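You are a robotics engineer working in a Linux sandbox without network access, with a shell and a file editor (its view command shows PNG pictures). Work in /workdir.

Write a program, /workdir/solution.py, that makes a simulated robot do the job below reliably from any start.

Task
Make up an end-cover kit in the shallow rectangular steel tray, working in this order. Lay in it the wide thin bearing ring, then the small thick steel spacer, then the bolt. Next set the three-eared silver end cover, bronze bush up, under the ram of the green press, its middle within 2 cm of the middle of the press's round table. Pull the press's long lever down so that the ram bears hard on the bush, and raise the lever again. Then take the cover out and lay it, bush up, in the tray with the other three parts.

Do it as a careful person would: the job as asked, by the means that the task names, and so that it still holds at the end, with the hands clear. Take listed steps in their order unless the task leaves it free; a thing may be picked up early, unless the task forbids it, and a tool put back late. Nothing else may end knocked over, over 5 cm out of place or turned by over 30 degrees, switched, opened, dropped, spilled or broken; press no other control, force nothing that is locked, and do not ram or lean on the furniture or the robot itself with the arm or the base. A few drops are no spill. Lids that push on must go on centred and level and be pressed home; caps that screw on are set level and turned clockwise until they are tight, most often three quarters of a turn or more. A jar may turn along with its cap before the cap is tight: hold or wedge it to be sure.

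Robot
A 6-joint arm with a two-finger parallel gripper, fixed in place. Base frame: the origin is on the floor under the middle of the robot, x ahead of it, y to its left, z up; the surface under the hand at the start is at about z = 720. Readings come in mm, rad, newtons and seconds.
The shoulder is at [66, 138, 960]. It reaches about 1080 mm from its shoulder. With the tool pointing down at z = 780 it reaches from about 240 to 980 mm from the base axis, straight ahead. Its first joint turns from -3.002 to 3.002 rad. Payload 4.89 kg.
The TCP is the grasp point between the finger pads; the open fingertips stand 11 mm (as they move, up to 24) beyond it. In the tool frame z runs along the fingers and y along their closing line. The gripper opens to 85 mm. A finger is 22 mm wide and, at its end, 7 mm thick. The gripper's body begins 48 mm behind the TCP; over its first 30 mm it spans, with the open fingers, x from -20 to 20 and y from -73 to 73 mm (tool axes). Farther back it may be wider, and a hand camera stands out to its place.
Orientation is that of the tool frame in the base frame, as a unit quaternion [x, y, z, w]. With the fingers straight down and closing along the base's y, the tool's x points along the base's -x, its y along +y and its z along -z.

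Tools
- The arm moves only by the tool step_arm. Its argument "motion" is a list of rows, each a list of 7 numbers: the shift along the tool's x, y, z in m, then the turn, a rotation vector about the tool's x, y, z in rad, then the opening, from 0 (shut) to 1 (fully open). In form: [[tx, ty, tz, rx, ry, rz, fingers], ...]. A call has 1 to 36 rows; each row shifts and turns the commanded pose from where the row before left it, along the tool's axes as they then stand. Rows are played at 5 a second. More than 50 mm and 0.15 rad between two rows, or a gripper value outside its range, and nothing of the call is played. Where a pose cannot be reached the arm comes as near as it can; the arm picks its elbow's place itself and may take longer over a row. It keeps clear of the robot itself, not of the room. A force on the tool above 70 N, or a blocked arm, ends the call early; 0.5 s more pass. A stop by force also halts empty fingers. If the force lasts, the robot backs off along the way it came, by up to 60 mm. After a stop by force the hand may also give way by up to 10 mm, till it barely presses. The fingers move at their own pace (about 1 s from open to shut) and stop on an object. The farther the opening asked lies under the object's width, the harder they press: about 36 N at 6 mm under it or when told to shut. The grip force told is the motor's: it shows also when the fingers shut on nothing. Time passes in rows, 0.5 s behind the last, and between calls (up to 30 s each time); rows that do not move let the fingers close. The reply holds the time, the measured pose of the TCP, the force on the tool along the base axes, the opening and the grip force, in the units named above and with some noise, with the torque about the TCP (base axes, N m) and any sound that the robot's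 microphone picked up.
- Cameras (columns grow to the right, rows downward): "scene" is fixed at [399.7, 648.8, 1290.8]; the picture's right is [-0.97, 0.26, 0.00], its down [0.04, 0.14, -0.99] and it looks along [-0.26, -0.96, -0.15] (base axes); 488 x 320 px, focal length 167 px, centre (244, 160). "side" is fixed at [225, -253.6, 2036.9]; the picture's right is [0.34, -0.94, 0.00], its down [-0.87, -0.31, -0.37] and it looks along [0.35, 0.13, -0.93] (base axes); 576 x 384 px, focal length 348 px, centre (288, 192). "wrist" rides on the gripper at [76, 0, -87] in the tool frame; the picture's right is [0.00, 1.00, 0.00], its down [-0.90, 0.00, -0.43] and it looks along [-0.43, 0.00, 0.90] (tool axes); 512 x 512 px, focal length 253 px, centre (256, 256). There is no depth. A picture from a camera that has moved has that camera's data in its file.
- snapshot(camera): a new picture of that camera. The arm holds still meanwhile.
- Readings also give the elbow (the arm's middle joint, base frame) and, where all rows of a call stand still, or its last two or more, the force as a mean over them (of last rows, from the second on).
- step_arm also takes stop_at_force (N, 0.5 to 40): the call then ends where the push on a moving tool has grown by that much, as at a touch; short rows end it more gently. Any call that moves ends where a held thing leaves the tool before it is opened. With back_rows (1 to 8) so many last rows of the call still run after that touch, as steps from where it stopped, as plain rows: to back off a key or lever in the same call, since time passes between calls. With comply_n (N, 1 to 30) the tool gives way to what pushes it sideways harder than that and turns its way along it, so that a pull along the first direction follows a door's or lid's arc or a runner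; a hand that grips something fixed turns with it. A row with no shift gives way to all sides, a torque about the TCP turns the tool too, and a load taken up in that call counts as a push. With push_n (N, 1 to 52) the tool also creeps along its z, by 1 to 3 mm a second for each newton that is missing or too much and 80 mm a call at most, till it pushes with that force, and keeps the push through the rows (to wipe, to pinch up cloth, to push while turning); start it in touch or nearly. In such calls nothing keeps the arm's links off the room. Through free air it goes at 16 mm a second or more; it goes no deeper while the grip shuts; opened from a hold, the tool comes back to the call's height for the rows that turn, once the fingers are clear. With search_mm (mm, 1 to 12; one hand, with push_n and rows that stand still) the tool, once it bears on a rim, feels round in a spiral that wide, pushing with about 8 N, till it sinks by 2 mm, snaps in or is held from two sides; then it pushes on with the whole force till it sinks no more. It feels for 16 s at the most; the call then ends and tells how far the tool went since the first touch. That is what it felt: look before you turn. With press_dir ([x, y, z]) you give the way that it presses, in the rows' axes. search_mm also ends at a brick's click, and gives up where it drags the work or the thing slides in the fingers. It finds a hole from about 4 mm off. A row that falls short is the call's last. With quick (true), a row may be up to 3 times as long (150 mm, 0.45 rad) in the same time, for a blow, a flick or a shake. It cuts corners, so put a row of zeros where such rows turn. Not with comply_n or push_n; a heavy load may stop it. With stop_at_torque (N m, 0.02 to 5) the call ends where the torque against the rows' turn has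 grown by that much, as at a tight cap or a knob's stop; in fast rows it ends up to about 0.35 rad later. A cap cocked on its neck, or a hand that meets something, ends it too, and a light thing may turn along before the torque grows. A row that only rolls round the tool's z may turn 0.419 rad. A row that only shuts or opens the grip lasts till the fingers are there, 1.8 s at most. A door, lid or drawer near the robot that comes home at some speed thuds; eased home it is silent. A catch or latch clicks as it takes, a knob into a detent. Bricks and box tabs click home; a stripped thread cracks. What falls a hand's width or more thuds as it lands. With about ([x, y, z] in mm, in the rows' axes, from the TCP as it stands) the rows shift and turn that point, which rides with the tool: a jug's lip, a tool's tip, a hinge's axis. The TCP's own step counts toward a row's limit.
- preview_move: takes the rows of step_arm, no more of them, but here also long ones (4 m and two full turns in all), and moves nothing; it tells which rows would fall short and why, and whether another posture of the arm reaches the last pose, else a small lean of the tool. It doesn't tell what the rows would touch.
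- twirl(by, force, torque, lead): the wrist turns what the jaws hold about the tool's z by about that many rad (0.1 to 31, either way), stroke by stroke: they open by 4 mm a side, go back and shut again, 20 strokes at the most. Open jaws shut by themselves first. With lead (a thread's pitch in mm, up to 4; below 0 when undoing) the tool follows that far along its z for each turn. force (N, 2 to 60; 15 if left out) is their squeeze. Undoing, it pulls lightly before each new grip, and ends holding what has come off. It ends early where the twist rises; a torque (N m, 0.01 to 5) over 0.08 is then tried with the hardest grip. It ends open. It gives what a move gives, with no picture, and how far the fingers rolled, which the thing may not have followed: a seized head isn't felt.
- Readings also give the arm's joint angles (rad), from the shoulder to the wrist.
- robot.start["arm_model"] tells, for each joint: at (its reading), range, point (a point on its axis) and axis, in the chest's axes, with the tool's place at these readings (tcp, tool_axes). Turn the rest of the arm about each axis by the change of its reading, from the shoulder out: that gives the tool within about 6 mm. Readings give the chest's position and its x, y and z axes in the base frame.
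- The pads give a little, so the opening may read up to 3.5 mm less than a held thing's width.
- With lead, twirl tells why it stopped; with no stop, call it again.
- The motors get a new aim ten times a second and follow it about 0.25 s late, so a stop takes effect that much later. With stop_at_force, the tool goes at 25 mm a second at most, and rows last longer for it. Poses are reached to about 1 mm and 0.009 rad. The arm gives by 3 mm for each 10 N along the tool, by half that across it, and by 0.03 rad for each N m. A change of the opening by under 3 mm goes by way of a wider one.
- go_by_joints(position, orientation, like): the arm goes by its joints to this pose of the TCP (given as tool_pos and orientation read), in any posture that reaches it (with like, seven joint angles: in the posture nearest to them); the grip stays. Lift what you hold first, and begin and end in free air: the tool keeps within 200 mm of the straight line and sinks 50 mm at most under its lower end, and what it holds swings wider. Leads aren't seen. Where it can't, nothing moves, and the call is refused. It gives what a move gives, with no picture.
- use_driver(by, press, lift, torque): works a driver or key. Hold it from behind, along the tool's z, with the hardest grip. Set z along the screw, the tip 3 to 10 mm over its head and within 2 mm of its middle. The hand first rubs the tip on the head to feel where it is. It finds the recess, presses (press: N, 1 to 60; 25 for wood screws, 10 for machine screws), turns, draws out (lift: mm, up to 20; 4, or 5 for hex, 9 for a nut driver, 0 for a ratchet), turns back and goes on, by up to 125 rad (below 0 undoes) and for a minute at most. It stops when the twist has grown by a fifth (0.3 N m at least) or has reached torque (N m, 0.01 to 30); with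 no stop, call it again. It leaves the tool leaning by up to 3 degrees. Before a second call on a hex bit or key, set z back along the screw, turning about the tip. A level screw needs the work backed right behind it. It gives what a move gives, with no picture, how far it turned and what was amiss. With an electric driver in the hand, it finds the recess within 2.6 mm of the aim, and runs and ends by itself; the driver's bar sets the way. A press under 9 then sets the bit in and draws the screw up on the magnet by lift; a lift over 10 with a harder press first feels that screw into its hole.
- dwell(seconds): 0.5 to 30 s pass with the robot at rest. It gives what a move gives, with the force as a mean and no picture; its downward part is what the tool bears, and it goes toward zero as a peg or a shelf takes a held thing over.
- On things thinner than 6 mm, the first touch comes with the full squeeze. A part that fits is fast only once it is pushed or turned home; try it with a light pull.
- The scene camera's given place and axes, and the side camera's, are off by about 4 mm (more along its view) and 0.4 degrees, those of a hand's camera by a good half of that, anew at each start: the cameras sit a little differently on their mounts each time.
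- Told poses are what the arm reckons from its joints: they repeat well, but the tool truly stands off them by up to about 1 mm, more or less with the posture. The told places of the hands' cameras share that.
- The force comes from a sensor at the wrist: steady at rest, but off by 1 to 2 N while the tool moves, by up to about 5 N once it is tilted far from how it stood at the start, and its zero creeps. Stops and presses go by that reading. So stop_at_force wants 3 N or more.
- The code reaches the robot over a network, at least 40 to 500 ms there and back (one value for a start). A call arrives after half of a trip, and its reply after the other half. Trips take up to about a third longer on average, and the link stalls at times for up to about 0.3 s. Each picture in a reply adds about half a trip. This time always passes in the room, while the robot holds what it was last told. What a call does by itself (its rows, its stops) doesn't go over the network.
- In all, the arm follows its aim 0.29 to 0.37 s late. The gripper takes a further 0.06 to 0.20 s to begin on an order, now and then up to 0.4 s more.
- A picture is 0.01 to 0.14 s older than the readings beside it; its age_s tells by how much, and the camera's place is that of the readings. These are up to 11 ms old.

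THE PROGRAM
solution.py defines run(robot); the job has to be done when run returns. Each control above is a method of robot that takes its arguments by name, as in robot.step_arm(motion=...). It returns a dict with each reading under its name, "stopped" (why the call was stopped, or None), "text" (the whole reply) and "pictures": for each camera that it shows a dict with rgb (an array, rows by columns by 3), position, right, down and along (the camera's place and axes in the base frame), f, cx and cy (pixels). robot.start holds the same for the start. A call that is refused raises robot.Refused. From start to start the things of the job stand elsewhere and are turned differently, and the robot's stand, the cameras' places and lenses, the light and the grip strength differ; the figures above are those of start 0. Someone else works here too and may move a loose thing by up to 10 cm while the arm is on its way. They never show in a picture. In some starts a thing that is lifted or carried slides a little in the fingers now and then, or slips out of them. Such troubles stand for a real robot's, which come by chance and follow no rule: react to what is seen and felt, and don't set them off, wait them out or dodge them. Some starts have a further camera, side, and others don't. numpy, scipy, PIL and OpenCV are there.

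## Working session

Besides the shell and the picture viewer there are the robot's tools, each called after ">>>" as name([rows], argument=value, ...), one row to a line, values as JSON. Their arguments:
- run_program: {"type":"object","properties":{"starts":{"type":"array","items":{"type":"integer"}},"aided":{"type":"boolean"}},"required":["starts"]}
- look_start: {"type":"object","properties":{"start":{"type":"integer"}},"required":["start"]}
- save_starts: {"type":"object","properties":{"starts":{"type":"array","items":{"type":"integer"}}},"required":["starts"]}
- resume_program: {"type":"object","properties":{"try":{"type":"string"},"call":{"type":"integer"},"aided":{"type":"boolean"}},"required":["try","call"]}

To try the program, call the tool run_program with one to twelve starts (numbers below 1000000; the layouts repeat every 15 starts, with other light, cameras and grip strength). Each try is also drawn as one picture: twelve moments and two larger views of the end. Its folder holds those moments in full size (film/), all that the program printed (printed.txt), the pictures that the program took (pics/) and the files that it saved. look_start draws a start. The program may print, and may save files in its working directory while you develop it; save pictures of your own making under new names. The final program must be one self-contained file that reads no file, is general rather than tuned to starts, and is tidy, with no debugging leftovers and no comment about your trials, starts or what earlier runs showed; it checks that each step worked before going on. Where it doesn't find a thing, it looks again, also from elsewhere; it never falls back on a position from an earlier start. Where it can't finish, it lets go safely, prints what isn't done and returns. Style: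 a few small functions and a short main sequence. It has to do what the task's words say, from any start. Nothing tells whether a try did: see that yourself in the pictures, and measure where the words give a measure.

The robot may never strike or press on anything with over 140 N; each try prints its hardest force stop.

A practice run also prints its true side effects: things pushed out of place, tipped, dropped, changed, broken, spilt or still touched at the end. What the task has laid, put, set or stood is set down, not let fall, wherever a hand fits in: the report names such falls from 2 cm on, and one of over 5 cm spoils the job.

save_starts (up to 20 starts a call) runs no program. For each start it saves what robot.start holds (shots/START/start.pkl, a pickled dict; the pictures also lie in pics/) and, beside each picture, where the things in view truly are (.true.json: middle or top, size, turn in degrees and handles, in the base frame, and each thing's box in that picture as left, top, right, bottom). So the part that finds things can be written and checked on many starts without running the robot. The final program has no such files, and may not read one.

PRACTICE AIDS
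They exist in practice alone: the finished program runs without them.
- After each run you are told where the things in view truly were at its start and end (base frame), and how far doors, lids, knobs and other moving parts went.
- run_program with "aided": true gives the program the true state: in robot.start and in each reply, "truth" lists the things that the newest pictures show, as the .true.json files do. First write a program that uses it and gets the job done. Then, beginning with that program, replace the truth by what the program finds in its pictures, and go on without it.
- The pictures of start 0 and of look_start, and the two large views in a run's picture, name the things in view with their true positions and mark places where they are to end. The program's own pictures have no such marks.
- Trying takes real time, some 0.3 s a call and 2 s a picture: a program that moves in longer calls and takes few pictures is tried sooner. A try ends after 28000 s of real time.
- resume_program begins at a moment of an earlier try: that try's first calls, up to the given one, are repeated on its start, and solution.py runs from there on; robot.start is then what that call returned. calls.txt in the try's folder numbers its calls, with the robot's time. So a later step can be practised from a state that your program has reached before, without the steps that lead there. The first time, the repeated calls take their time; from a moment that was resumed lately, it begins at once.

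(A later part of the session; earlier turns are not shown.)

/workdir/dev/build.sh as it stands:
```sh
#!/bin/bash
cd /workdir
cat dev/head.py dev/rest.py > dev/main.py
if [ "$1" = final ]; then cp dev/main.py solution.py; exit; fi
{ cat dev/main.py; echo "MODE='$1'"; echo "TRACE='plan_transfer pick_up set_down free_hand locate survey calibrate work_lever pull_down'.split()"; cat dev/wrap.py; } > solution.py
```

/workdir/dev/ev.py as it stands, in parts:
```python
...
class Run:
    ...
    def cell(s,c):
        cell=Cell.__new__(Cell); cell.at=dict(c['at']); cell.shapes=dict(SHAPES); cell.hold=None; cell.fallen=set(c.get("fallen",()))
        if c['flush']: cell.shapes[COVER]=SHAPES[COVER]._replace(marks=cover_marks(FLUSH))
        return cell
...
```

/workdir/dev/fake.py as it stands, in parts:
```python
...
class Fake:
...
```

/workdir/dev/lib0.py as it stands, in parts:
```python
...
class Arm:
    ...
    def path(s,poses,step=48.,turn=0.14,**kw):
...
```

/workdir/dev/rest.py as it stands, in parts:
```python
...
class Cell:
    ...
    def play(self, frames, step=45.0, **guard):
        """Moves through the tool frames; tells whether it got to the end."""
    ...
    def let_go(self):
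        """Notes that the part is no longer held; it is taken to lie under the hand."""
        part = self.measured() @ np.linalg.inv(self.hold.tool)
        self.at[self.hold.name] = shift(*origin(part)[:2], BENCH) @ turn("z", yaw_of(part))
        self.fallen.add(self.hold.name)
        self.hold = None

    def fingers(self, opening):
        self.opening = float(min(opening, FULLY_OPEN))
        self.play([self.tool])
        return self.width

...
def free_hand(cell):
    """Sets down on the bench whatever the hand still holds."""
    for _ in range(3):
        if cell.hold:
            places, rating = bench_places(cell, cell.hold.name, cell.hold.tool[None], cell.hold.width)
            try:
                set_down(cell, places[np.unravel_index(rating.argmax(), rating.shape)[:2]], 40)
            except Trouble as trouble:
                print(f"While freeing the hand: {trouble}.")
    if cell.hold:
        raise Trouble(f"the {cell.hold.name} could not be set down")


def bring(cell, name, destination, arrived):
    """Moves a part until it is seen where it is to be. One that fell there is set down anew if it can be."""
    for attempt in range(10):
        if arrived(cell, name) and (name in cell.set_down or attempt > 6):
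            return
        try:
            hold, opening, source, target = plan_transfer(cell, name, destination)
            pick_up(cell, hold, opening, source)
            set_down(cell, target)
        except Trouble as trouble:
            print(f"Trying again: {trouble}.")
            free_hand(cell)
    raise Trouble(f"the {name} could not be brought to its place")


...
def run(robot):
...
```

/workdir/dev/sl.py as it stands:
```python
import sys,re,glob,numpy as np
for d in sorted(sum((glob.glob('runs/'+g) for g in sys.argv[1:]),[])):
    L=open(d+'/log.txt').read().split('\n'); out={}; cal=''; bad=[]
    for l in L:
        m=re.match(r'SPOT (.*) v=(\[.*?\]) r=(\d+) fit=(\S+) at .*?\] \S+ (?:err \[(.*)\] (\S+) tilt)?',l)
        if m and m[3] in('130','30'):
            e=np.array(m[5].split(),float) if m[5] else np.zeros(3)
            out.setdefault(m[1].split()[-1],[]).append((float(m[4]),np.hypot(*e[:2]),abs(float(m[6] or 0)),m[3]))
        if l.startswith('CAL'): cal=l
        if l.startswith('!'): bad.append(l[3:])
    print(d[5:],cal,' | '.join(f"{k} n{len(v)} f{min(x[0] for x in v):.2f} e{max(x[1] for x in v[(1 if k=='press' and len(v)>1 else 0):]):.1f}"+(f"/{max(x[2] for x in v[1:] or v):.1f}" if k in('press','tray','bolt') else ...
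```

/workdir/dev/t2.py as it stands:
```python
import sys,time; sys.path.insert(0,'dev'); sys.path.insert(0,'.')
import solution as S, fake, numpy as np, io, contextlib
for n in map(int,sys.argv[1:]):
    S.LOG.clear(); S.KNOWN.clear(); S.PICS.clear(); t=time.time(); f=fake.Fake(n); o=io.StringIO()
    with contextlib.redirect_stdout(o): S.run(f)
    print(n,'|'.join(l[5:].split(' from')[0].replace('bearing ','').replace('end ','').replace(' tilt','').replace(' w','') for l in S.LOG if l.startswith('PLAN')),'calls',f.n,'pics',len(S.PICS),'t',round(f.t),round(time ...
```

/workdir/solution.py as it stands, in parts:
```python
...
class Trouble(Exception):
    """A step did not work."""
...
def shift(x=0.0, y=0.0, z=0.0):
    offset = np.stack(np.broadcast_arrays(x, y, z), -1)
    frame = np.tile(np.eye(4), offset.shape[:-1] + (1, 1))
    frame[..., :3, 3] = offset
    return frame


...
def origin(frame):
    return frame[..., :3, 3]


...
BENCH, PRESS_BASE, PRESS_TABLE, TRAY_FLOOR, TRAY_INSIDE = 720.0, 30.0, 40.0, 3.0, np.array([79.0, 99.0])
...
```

```bash
cd /workdir && python dev/sl.py '015_*' | cut -c1-330; grep -n -B7 -A1 '^!.*slipped' runs/015_start49/log.txt | cut -c1-220; grep -n -B7 -A1 '^!.*slipped' runs/015_start20/log.txt | cut -c1-220
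```

```text
015_start20 CAL [1.4 1.  0. ] press n4 f0.48 e3.1/0.3 | cover n8 f0.52 e3.2 | tray n13 f0.55 e2.1/1.1 | bolt n5 f0.41 e2.6/4.9 | spacer n5 f0.68 e1.8 | ring n5 f0.77 e1.9 ['pick_up the end cover slipped out of the fingers']
015_start45 CAL [ 2.1 -1.1  0. ] press n4 f0.42 e0.6/0.5 | cover n11 f0.03 e44.2 | tray n14 f0.52 e2.7/0.8 | bolt n5 f0.34 e8.7/4.1 | spacer n5 f0.53 e1.5 | ring n5 f0.65 e0.9 ['pick_up the end cover is no longer where it was']
015_start46 CAL [-0.6 -1.1  0. ] press n4 f0.50 e1.9/0.3 | cover n8 f0.54 e2.3 | tray n14 f0.58 e2.2/1.1 | bolt n5 f0.43 e3.7/2.9 | spacer n5 f0.70 e2.2 | ring n8 f0.07 e77.8 ['pick_up the bearing ring is no longer where it was']
015_start47 CAL [ 1.4 -2.2  0. ] press n4 f0.55 e1.2/0.3 | cover n8 f0.54 e3.5 | tray n14 f0.62 e2.4/0.6 | bolt n5 f0.41 e5.0/5.5 | spacer n8 f0.15 e27.5 | ring n5 f0.62 e1.7 ['pick_up the spacer is no longer where it was']
015_start48 CAL [0.7 0.7 0. ] press n4 f0.50 e2.0/0.2 | cover n6 f0.55 e1.7 | tray n12 f0.60 e2.3/0.8 | bolt n5 f0.35 e2.2/1.1 | spacer n5 f0.60 e1.8 | ring n5 f0.65 e1.4 []
015_start49 CAL [0.8 2.4 0. ] press n4 f0.51 e2.1/0.5 | cover n15 f0.13 e227.6 | tray n16 f0.67 e1.6/0.4 | bolt n5 f0.41 e5.2/3.1 | spacer n5 f0.52 e2.0 | ring n8 f0.15 e31.2 ['pick_up the bearing ring is no longer where it was', 'set_down the end cover slipped out of the fingers', 'set_down the end cover slipped out of the fing
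015_start51 CAL [-0.4  1.5  0. ] press n4 f0.47 e2.4/0.3 | cover n8 f0.52 e1.7 | tray n13 f0.63 e2.7/0.9 | bolt n5 f0.40 e2.7/4.3 | spacer n5 f0.60 e1.3 | ring n5 f0.74 e0.9 []
015_start52 CAL [-1.5  2.3  0. ] press n4 f0.47 e1.4/0.3 | cover n8 f0.49 e2.5 | tray n14 f0.56 e1.8/0.3 | bolt n5 f0.35 e4.0/4.1 | spacer n5 f0.57 e1.7 | ring n8 f0.07 e77.3 ['pick_up the bearing ring is no longer where it was']
015_start53 CAL [0.5 0.6 0. ] press n4 f0.50 e1.8/0.8 | cover n8 f0.50 e1.9 | tray n14 f0.68 e1.8/0.8 | bolt n7 f0.39 e13.3/2.0 | spacer n5 f0.66 e2.4 | ring n5 f0.51 e1.1 ['pick_up the bolt is no longer where it was']
015_start55 CAL [-2.4  1.5  0. ] press n4 f0.53 e2.4/0.3 | cover n6 f0.56 e4.0 | tray n12 f0.60 e1.7/0.7 | bolt n5 f0.42 e3.8/4.6 | spacer n5 f0.62 e2.3 | ring n5 f0.44 e1.4 []
161-SPOT end cover v=[38] r=30 fit=0.55 at [565.8  66.3 720. ] 0 err [ 1.8 -0.7  0. ] 0.0 tilt 0 (0.0s)
162-  t=292.5 p=[556.3, 67.3, 764.9] e=[ 0.8 -1.1 -0.7] F=[-1.4, -0.9, 0.1] w=74.9 g=0.0
163-  t=295.6 p=[555.8, 67.9, 750.5] e=[ 0.3 -0.5 -1.1] F=[-1.1, -0.7, -0.2] w=74.9 g=0.1
164-  t=298.1 p=[555.6, 68.2, 750.9] e=[ 0.1 -0.2 -0.7] F=[-1.1, -0.7, -0.2] w=50.6 g=37.9
165-  t=300.4 p=[556.3, 68.1, 805.9] e=[ 0.8 -0.3 -0.7] F=[-1.1, -1.2, -2.5] w=50.6 g=38.3
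166-> set_down
167-  t=306.0 p=[605.7, -350.2, 807.4] e=[ 0.  -1.   0.8] F=[-1.1, -1.1, -0.2] w=0.0 g=31.4 stopped in row 19: the held thing left the tool; the commanded pose is now the measured one
168:!  set_down the end cover slipped out of the fingers
169-> free_hand
--
241-  t=453.9 p=[604.9, -350.5, 807.0] e=[-0.8 -0.3  0.4] F=[-1.0, -0.9, -0.1] w=74.9 g=0.0
242-  t=461.6 p=[769.3, -349.8, 802.2] e=[-1.4  0.4 -1.4] F=[-1.1, -0.8, -0.5] w=74.9 g=0.1
243-  t=464.3 p=[769.8, -350.1, 790.8] e=[-0.9  0.1 -0.8] F=[-0.8, -1.2, -0.1] w=74.9 g=0.0
244-  t=466.6 p=[769.8, -350.0, 790.8] e=[-0.9  0.2 -0.8] F=[-0.2, -1.4, 0.2] w=54.1 g=38.4
245-  t=471.6 p=[605.8, -350.5, 807.0] e=[ 0.1 -0.3  0.4] F=[-0.8, -1.3, -2.6] w=54.1 g=38.3
246-> set_down
247-  t=473.9 p=[546.6, -277.4, 805.1] e=[ 17.  -21.1  -1.5] F=[-0.8, 0.4, 0.7] w=0.0 g=24.0 stopped in row 7: the held thing left the tool; the commanded pose is now the measured one
248:!  set_down the end cover slipped out of the fingers
249-> free_hand
--
262-  t=500.2 p=[602.1, -342.2, 807.6] e=[-0.1 -0.8  0.4] F=[-0.3, 0.1, 0.4] w=75.2 g=0.1
263-  t=502.9 p=[601.8, -341.9, 767.2] e=[-0.4 -0.5  1. ] F=[-0.2, -0.4, 0.3] w=75.2 g=0.0
264-  t=505.8 p=[601.8, -341.8, 752.6] e=[-0.4 -0.4  0.4] F=[-0.9, 0.1, 0.3] w=75.2 g=0.0
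265-  t=508.1 p=[601.9, -341.7, 752.9] e=[-0.3 -0.3  0.7] F=[-1.0, 0.4, 0.4] w=49.9 g=38.3
266-  t=510.4 p=[602.1, -342.0, 807.3] e=[-0.1 -0.6  0.1] F=[-0.6, 0.2, -2.2] w=49.9 g=38.5
267-> set_down
268-  t=512.8 p=[656.8, -196.2, 803.5] e=[-260.    -7.1   -6.7] F=[0.5, 0.3, -0.4] w=0.0 g=25.7 stopped in row 9: the held thing left the tool; the commanded pose is now the measured one
269:!  set_down the end cover slipped out of the fingers
270-> free_hand
--
285-  t=543.1 p=[616.1, -289.7, 806.4] e=[-0.6 -0.7 -0.8] F=[-0.7, 0.4, 0.0] w=74.9 g=0.0
286-  t=545.9 p=[616.0, -289.4, 765.5] e=[-0.7 -0.4 -0.7] F=[-0.1, 0.0, -0.3] w=74.9 g=0.0
287-  t=548.8 p=[616.2, -289.2, 751.9] e=[-0.5 -0.2 -0.3] F=[-0.6, 0.1, 0.3] w=74.9 g=0.0
288-  t=551.3 p=[616.3, -289.1, 752.3] e=[-0.4 -0.1  0.1] F=[-0.7, 0.6, 0.3] w=51.5 g=38.7
289-  t=553.9 p=[616.5, -289.6, 807.0] e=[-0.2 -0.6 -0.2] F=[-0.3, 0.1, -1.9] w=51.5 g=38.1
290-> set_down
291-  t=556.6 p=[775.7, -197.9, 808.9] e=[-141.2   -8.9   -1.3] F=[-0.1, 0.2, -0.2] w=0.0 g=21.0 stopped in row 10: the held thing left the tool; the commanded pose is now the measured one
292:!  set_down the end cover slipped out of the fingers
293-> free_hand
204-  t=366.1 p=[657.2, -430.8, 891.8] e=[ 0.   0.3 -0.1] F=[0.6, 0.0, -0.5] w=75.3 g=0.1
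205-  t=369.7 p=[554.0, -400.2, 807.5] e=[-0.2  1.3  0.9] F=[1.0, -0.3, -1.3] w=75.3 g=0.1
206-  t=377.6 p=[719.5, -400.6, 802.7] e=[ 0.3  0.1 -0.9] F=[0.7, 0.0, -0.8] w=75.3 g=0.1
207-  t=379.9 p=[719.9, -401.2, 790.5] e=[ 0.7 -0.5 -1.1] F=[-0.1, 0.2, -0.9] w=75.3 g=0.1
208-  t=382.0 p=[720.0, -401.2, 791.1] e=[ 0.8 -0.5 -0.5] F=[0.2, 0.9, -0.9] w=53.6 g=35.4
209-  t=384.7 p=[653.5, -402.1, 802.9] e=[99.3 -0.6 -3.7] F=[0.8, -0.2, -1.3] w=0.0 g=27.8 stopped in row 11: the held thing left the tool; the commanded pose is now the measured one
210-  t=387.4 p=[554.5, -400.7, 806.2] e=[ 0.3  0.8 -0.4] F=[1.0, -0.2, -0.6] w=0.0 g=28.5
211:!  pick_up the end cover slipped out of the fingers
212-> free_hand
```

View /workdir/runs/015_start49/film.png

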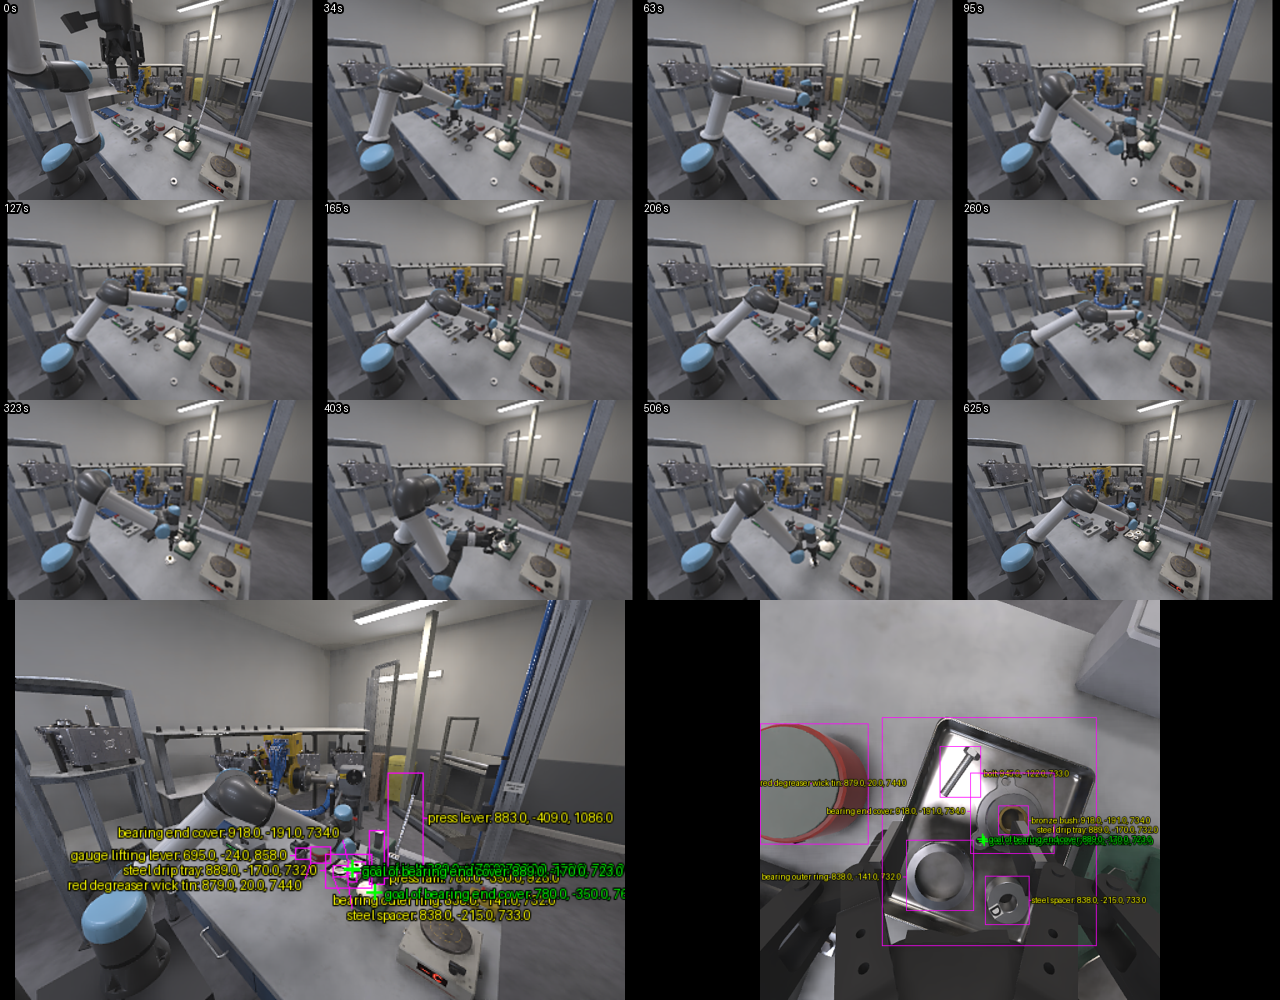

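```bash
cd /workdir && for s in 45 48 52 53 47 49; do echo == $s; grep -E '^SPOT bolt' runs/015_start$s/log.txt | cut -c1-150; done; echo; grep -E '^SPOT end' runs/015_start49/log.txt | cut -c1-150; grep -E '^SPOT bear' runs/015_start55/log.txt | cut -c1-150
```

```text
== 45
SPOT bolt v=[2, 3, 4, 5] r=560 fit=0.25 at [ 268.  -169.6  720. ] -179 err [-3.  -1.6  0. ] 9.8 tilt 0 (7.0s)
SPOT bolt v=[15] r=130 fit=0.38 at [ 262.5 -166.1  720. ] -8 err [-8.5  1.9  0. ] 1.4 tilt 0 (0.4s)
SPOT bolt v=[29] r=130 fit=0.34 at [ 269.5 -169.1  720. ] 169 err [-1.5 -1.1  0. ] -2.0 tilt 0 (0.4s)
SPOT bolt v=[30] r=30 fit=0.35 at [ 263.  -169.1  720. ] 171 err [-8.  -1.1  0. ] -0.1 tilt 0 (0.1s)
SPOT bolt v=[32] r=130 fit=0.46 at [966.6 -10.1 723. ] -2 err [-1.4  1.9 -1. ] 3.1 tilt 0 (0.5s)
SPOT bolt v=[52] r=130 fit=0.50 at [966.9  -9.8 723. ] -1 err [-1.1  2.2 -1. ] 4.1 tilt 0 (0.5s)
== 48
SPOT bolt v=[2, 3, 4, 5] r=560 fit=0.29 at [ 317.2 -325.1  720. ] -144 err [-1.8 -2.1  0. ] 0.8 tilt 0 (13.8s)
SPOT bolt v=[15] r=130 fit=0.44 at [ 318.2 -324.6  720. ] -147 err [-0.8 -1.6  0. ] -2.1 tilt 0 (1.8s)
SPOT bolt v=[29] r=130 fit=0.44 at [ 318.7 -324.6  720. ] -146 err [-0.3 -1.6  0. ] -1.1 tilt 0 (0.4s)
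SPOT bolt v=[30] r=30 fit=0.35 at [ 321.2 -323.1  720. ] -146 err [ 2.2 -0.1  0. ] -1.1 tilt 0 (0.3s)
SPOT bolt v=[32] r=130 fit=0.48 at [ 673.7 -634.3  723. ] -61 err [-0.3 -0.3 -1. ] -1.1 tilt 0 (0.4s)
SPOT bolt v=[45] r=130 fit=0.47 at [ 673.  -634.3  723. ] -60 err [-1.  -0.3 -1. ] -0.2 tilt 0 (0.5s)
== 52
SPOT bolt v=[2, 3, 4, 5] r=560 fit=0.30 at [293.7 381.4 720. ] -62 err [0.7 1.4 0. ] 0.9 tilt 0 (8.3s)
SPOT bolt v=[15] r=130 fit=0.49 at [294.7 379.9 720. ] -65 err [ 1.7 -0.1  0. ] -1.9 tilt 0 (1.8s)
SPOT bolt v=[33] r=130 fit=0.49 at [294.2 380.4 720. ] -64 err [1.2 0.4 0. ] -1.0 tilt 0 (0.5s)
SPOT bolt v=[34] r=30 fit=0.42 at [292.7 379.4 720. ] -61 err [-0.3 -0.6  0. ] 1.9 tilt 0 (0.1s)
SPOT bolt v=[36] r=130 fit=0.35 at [401.1 866.3 723. ] -124 err [ 2.1 -0.7 -1. ] -4.1 tilt 0 (0.4s)
SPOT bolt v=[52] r=130 fit=0.41 at [397.2 870.6 723. ] -118 err [-1.8  3.6 -1. ] 1.6 tilt 0 (0.4s)
== 53
SPOT bolt v=[2, 3, 4, 5] r=560 fit=0.33 at [ 608.8 -276.9  720. ] -126 err [2.8 1.1 0. ] -1.3 tilt 0 (18.0s)
SPOT bolt v=[15] r=130 fit=0.43 at [ 607.3 -278.4  720. ] -126 err [ 1.3 -0.4  0. ] -1.0 tilt 0 (1.2s)
SPOT bolt v=[29] r=130 fit=0.45 at [ 606.3 -278.9  720. ] -127 err [ 0.3 -0.9  0. ] -2.0 tilt 0 (0.4s)
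SPOT bolt v=[30] r=30 fit=0.39 at [ 598.3 -288.9  720. ] 56 err [ -7.7 -10.9   0. ] 1.3 tilt 0 (0.1s)
SPOT bolt v=[32] r=130 fit=0.46 at [ 606.8 -277.9  720. ] -127 err [0.8 0.1 0. ] -2.0 tilt 0 (0.4s)
SPOT bolt v=[33] r=30 fit=0.40 at [ 603.3 -282.9  720. ] -125 err [-2.7 -4.9  0. ] -0.1 tilt 0 (0.1s)
SPOT bolt v=[35] r=130 fit=0.39 at [ 944.9 -296.9  723. ] -56 err [-1.1  0.1 -1. ] 1.7 tilt 0 (1.3s)
SPOT bolt v=[51] r=130 fit=0.42 at [ 945.2 -294.9  723. ] -59 err [-0.8  2.1 -1. ] -1.2 tilt 0 (1.2s)
== 47
SPOT bolt v=[2, 3, 4, 5] r=560 fit=0.36 at [533.6 -30.5 720. ] 0 err [3.6 0.5 0. ] -1.0 tilt 0 (8.2s)
SPOT bolt v=[15] r=130 fit=0.43 at [529.6 -29.  720. ] 3 err [-0.4  2.   0. ] 1.9 tilt 0 (0.6s)
SPOT bolt v=[33] r=130 fit=0.43 at [529.1 -30.  720. ] 4 err [-0.9  1.   0. ] 2.8 tilt 0 (0.4s)
SPOT bolt v=[34] r=30 fit=0.43 at [534.6 -29.  720. ] 2 err [4.6 2.  0. ] 0.9 tilt 0 (0.1s)
SPOT bolt v=[36] r=130 fit=0.41 at [ 945.9 -102.9  723. ] 11 err [-0.1  2.1 -1. ] 5.5 tilt 0 (0.4s)
SPOT bolt v=[52] r=130 fit=0.46 at [ 946.7 -104.1  723. ] 6 err [ 0.7  0.9 -1. ] -0.3 tilt 0 (0.4s)
== 49
SPOT bolt v=[2, 3, 4, 5] r=560 fit=0.36 at [447.7 -50.9 720. ] 141 err [-1.3 -5.9  0. ] 6.4 tilt 0 (14.3s)
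SPOT bolt v=[15] r=130 fit=0.44 at [448.7 -44.9 720. ] 140 err [-0.3  0.1  0. ] 5.4 tilt 0 (0.8s)
SPOT bolt v=[33] r=130 fit=0.44 at [449.2 -45.9 720. ] 138 err [ 0.2 -0.9  0. ] 2.5 tilt 0 (0.6s)
SPOT bolt v=[34] r=30 fit=0.41 at [451.7 -49.4 720. ] 135 err [ 2.7 -4.4  0. ] -0.4 tilt 0 (0.1s)
SPOT bolt v=[36] r=130 fit=0.47 at [ 945.3 -122.6  723. ] 167 err [ 0.3 -0.6 -1. ] 3.1 tilt 0 (0.4s)
SPOT bolt v=[61] r=130 fit=0.43 at [ 947.1 -122.4  723. ] 163 err [ 2.1 -0.4 -1. ] -0.7 tilt 0 (0.5s)

SPOT end cover v=[2, 3, 4, 5] r=560 fit=0.65 at [563.3  63.3 720. ] 0 err [-0.7 -3.7  0. ] 0.0 tilt 0 (8.6s)
SPOT end cover v=[6] r=130 fit=0.72 at [563.8  63.8 720. ] 0 err [-0.2 -3.2  0. ] 0.0 tilt 0 (0.0s)
SPOT end cover v=[7] r=15 fit=0.77 at [563.8  63.8 720. ] 0 err [-0.2 -3.2  0. ] 0.0 tilt 0 (0.0s)
SPOT end cover v=[8] r=15 fit=0.79 at [566.3  65.3 720. ] 0 err [ 2.3 -1.7  0. ] 0.0 tilt 0 (0.0s)
SPOT end cover v=[9] r=15 fit=0.63 at [566.3  66.8 720. ] 0 err [ 2.3 -0.2  0. ] 0.0 tilt 0 (0.0s)
SPOT end cover v=[10] r=15 fit=0.68 at [564.8  69.8 720. ] 0 err [0.8 2.8 0. ] 0.0 tilt 0 (0.0s)
SPOT end cover v=[37] r=130 fit=0.64 at [563.3  66.3 720. ] 0 err [-0.7 -0.7  0. ] 0.0 tilt 0 (0.1s)
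SPOT end cover v=[38] r=30 fit=0.55 at [565.8  66.3 720. ] 0 err [ 1.8 -0.7  0. ] 0.0 tilt 0 (0.0s)
SPOT end cover v=[39] r=130 fit=0.79 at [ 598.9 -308.   720. ] 0 err [-0.1 -1.   0. ] 0.0 tilt 0 (2.7s)
SPOT end cover v=[39, 40] r=130 fit=0.73 at [ 599.4 -308.   720. ] 0 err [ 0.4 -1.   0. ] 0.0 tilt 0 (3.0s)
SPOT end cover v=[41] r=130 fit=0.62 at [ 776.8 -353.5  760. ] 0 err [-1.2 -1.5  0. ] 0.0 tilt 0 (0.2s)
SPOT end cover v=[43] r=130 fit=0.55 at [ 778.3 -353.   760. ] 0 err [ 0.3 -1.   0. ] 0.0 tilt 0 (0.1s)
SPOT end cover v=[45] r=130 fit=0.66 at [ 603.5 -342.7  720. ] 0 err [ 0.5 -0.7  0. ] 0.0 tilt 0 (2.6s)
SPOT end cover v=[45, 46] r=130 fit=0.65 at [ 603.5 -342.7  720. ] 0 err [ 0.5 -0.7  0. ] 0.0 tilt 0 (3.0s)
SPOT end cover v=[48] r=130 fit=0.13 at [ 773.  -122.3  750. ] -26 err [155.  166.7  30. ] 0.0 tilt 0 (2.7s)
SPOT end cover v=[48, 49] r=130 fit=0.39 at [ 617.5 -290.3  720. ] 0 err [-0.5 -1.3  0. ] 0.0 tilt 0 (2.5s)
SPOT end cover v=[49, 50] r=130 fit=0.66 at [ 618.  -290.3  720. ] 0 err [ 0.  -1.3  0. ] 0.0 tilt 0 (2.9s)
SPOT end cover v=[52] r=130 fit=0.68 at [ 668.  -218.4  720. ] 0 err [-1.  -1.4  0. ] 0.0 tilt 0 (2.5s)
SPOT end cover v=[52, 53] r=130 fit=0.71 at [ 668.5 -218.4  720. ] 0 err [-0.5 -1.4  0. ] 0.0 tilt 0 (2.7s)
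SPOT end cover v=[55] r=130 fit=0.57 at [ 919.3 -191.2  723. ] 0 err [ 1.3 -0.2 -1. ] 0.0 tilt 0 (0.1s)
SPOT bearing ring v=[2, 3, 4, 5] r=560 fit=0.48 at [478.5 -42.2 720. ] 0 err [-4.5  0.8  0. ] 0.0 tilt 0 (2.4s)
SPOT bearing ring v=[17] r=130 fit=0.71 at [482.  -42.7 720. ] 0 err [-1.   0.3  0. ] 0.0 tilt 0 (0.0s)
SPOT bearing ring v=[19] r=130 fit=0.68 at [482.  -42.2 720. ] 0 err [-1.   0.8  0. ] 0.0 tilt 0 (0.0s)
SPOT bearing ring v=[20] r=30 fit=0.53 at [483.5 -41.7 720. ] 0 err [0.5 1.3 0. ] 0.0 tilt 0 (0.0s)
SPOT bearing ring v=[22] r=130 fit=0.54 at [ 940.5 -184.2  723. ] 0 err [ 0.5  0.8 -1. ] 0.0 tilt 0 (0.0s)
SPOT bearing ring v=[41] r=130 fit=0.44 at [ 941.  -184.7  723. ] 0 err [ 1.   0.3 -1. ] 0.0 tilt 0 (0.0s)
```

```bash
cd /workdir && python - <<'E'
r=open('dev/rest.py').read()
def sub(s,a,b):
    assert s.count(a)==1,a
    return s.replace(a,b)
r=sub(r,'''    """Sets down on the bench whatever the hand still holds."""''','''    """Sets down whatever the hand still holds: on a free place of the bench, or else right where it is."""''')
r=sub(r,'''    if cell.hold:
        raise Trouble(f"the {cell.hold.name} could not be set down")
''','''    if cell.hold:
        above, width = cell.tool, cell.hold.width
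        cell.play([shift(z=BENCH - origin(above)[2]) @ above], 3, stop_at_force=5)
        if cell.hold:
            cell.let_go()
        cell.fingers(width + 12)
        cell.play([above], 10)
''')
r=sub(r,'''    for attempt in range(10):
        if arrived(cell, name) and (name in cell.set_down or attempt > 6):''','''    for attempt in range(14):
        if arrived(cell, name) and (name in cell.set_down or attempt > 10):''')
open('dev/rest.py','w').write(r)
E
dev/build.sh truth; export OMP_NUM_THREADS=1 OPENBLAS_NUM_THREADS=1
cat > /tmp/t6.py <<'E'
import sys; sys.path.insert(0,'dev'); sys.path.insert(0,'.')
import solution as S, fake
f=fake.Fake(2); real=S.set_down; n=[0]
def flaky(cell,*a):
    n[0]+=1
    if n[0]<=4: raise S.Trouble('test')
    return real(cell,*a)
S.set_down=flaky
S.run(f); print(f.n)
E
timeout 200 python /tmp/t6.py; timeout 200 python dev/t2.py 3; dev/build.sh final; awk 'length>120' solution.py; grep -nE 'open\(|pickle|truth|import' solution.py; wc solution.py
```

```text
Trying again: test.
While freeing the hand: test.
While freeing the hand: test.
While freeing the hand: test.
The kit is made up.
161
3 ring 68 30|spacer 42 10|bolt 10 0|cover 53 50|cover 53 50 calls 135 pics 46 t 258 11 zmax [81, 106, 85, 90] The kit is made up. 
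6:from collections import namedtuple
8:import cv2
9:import numpy as np
10:from scipy.spatial.transform import Rotation
  960  6266 48301 solution.py
```

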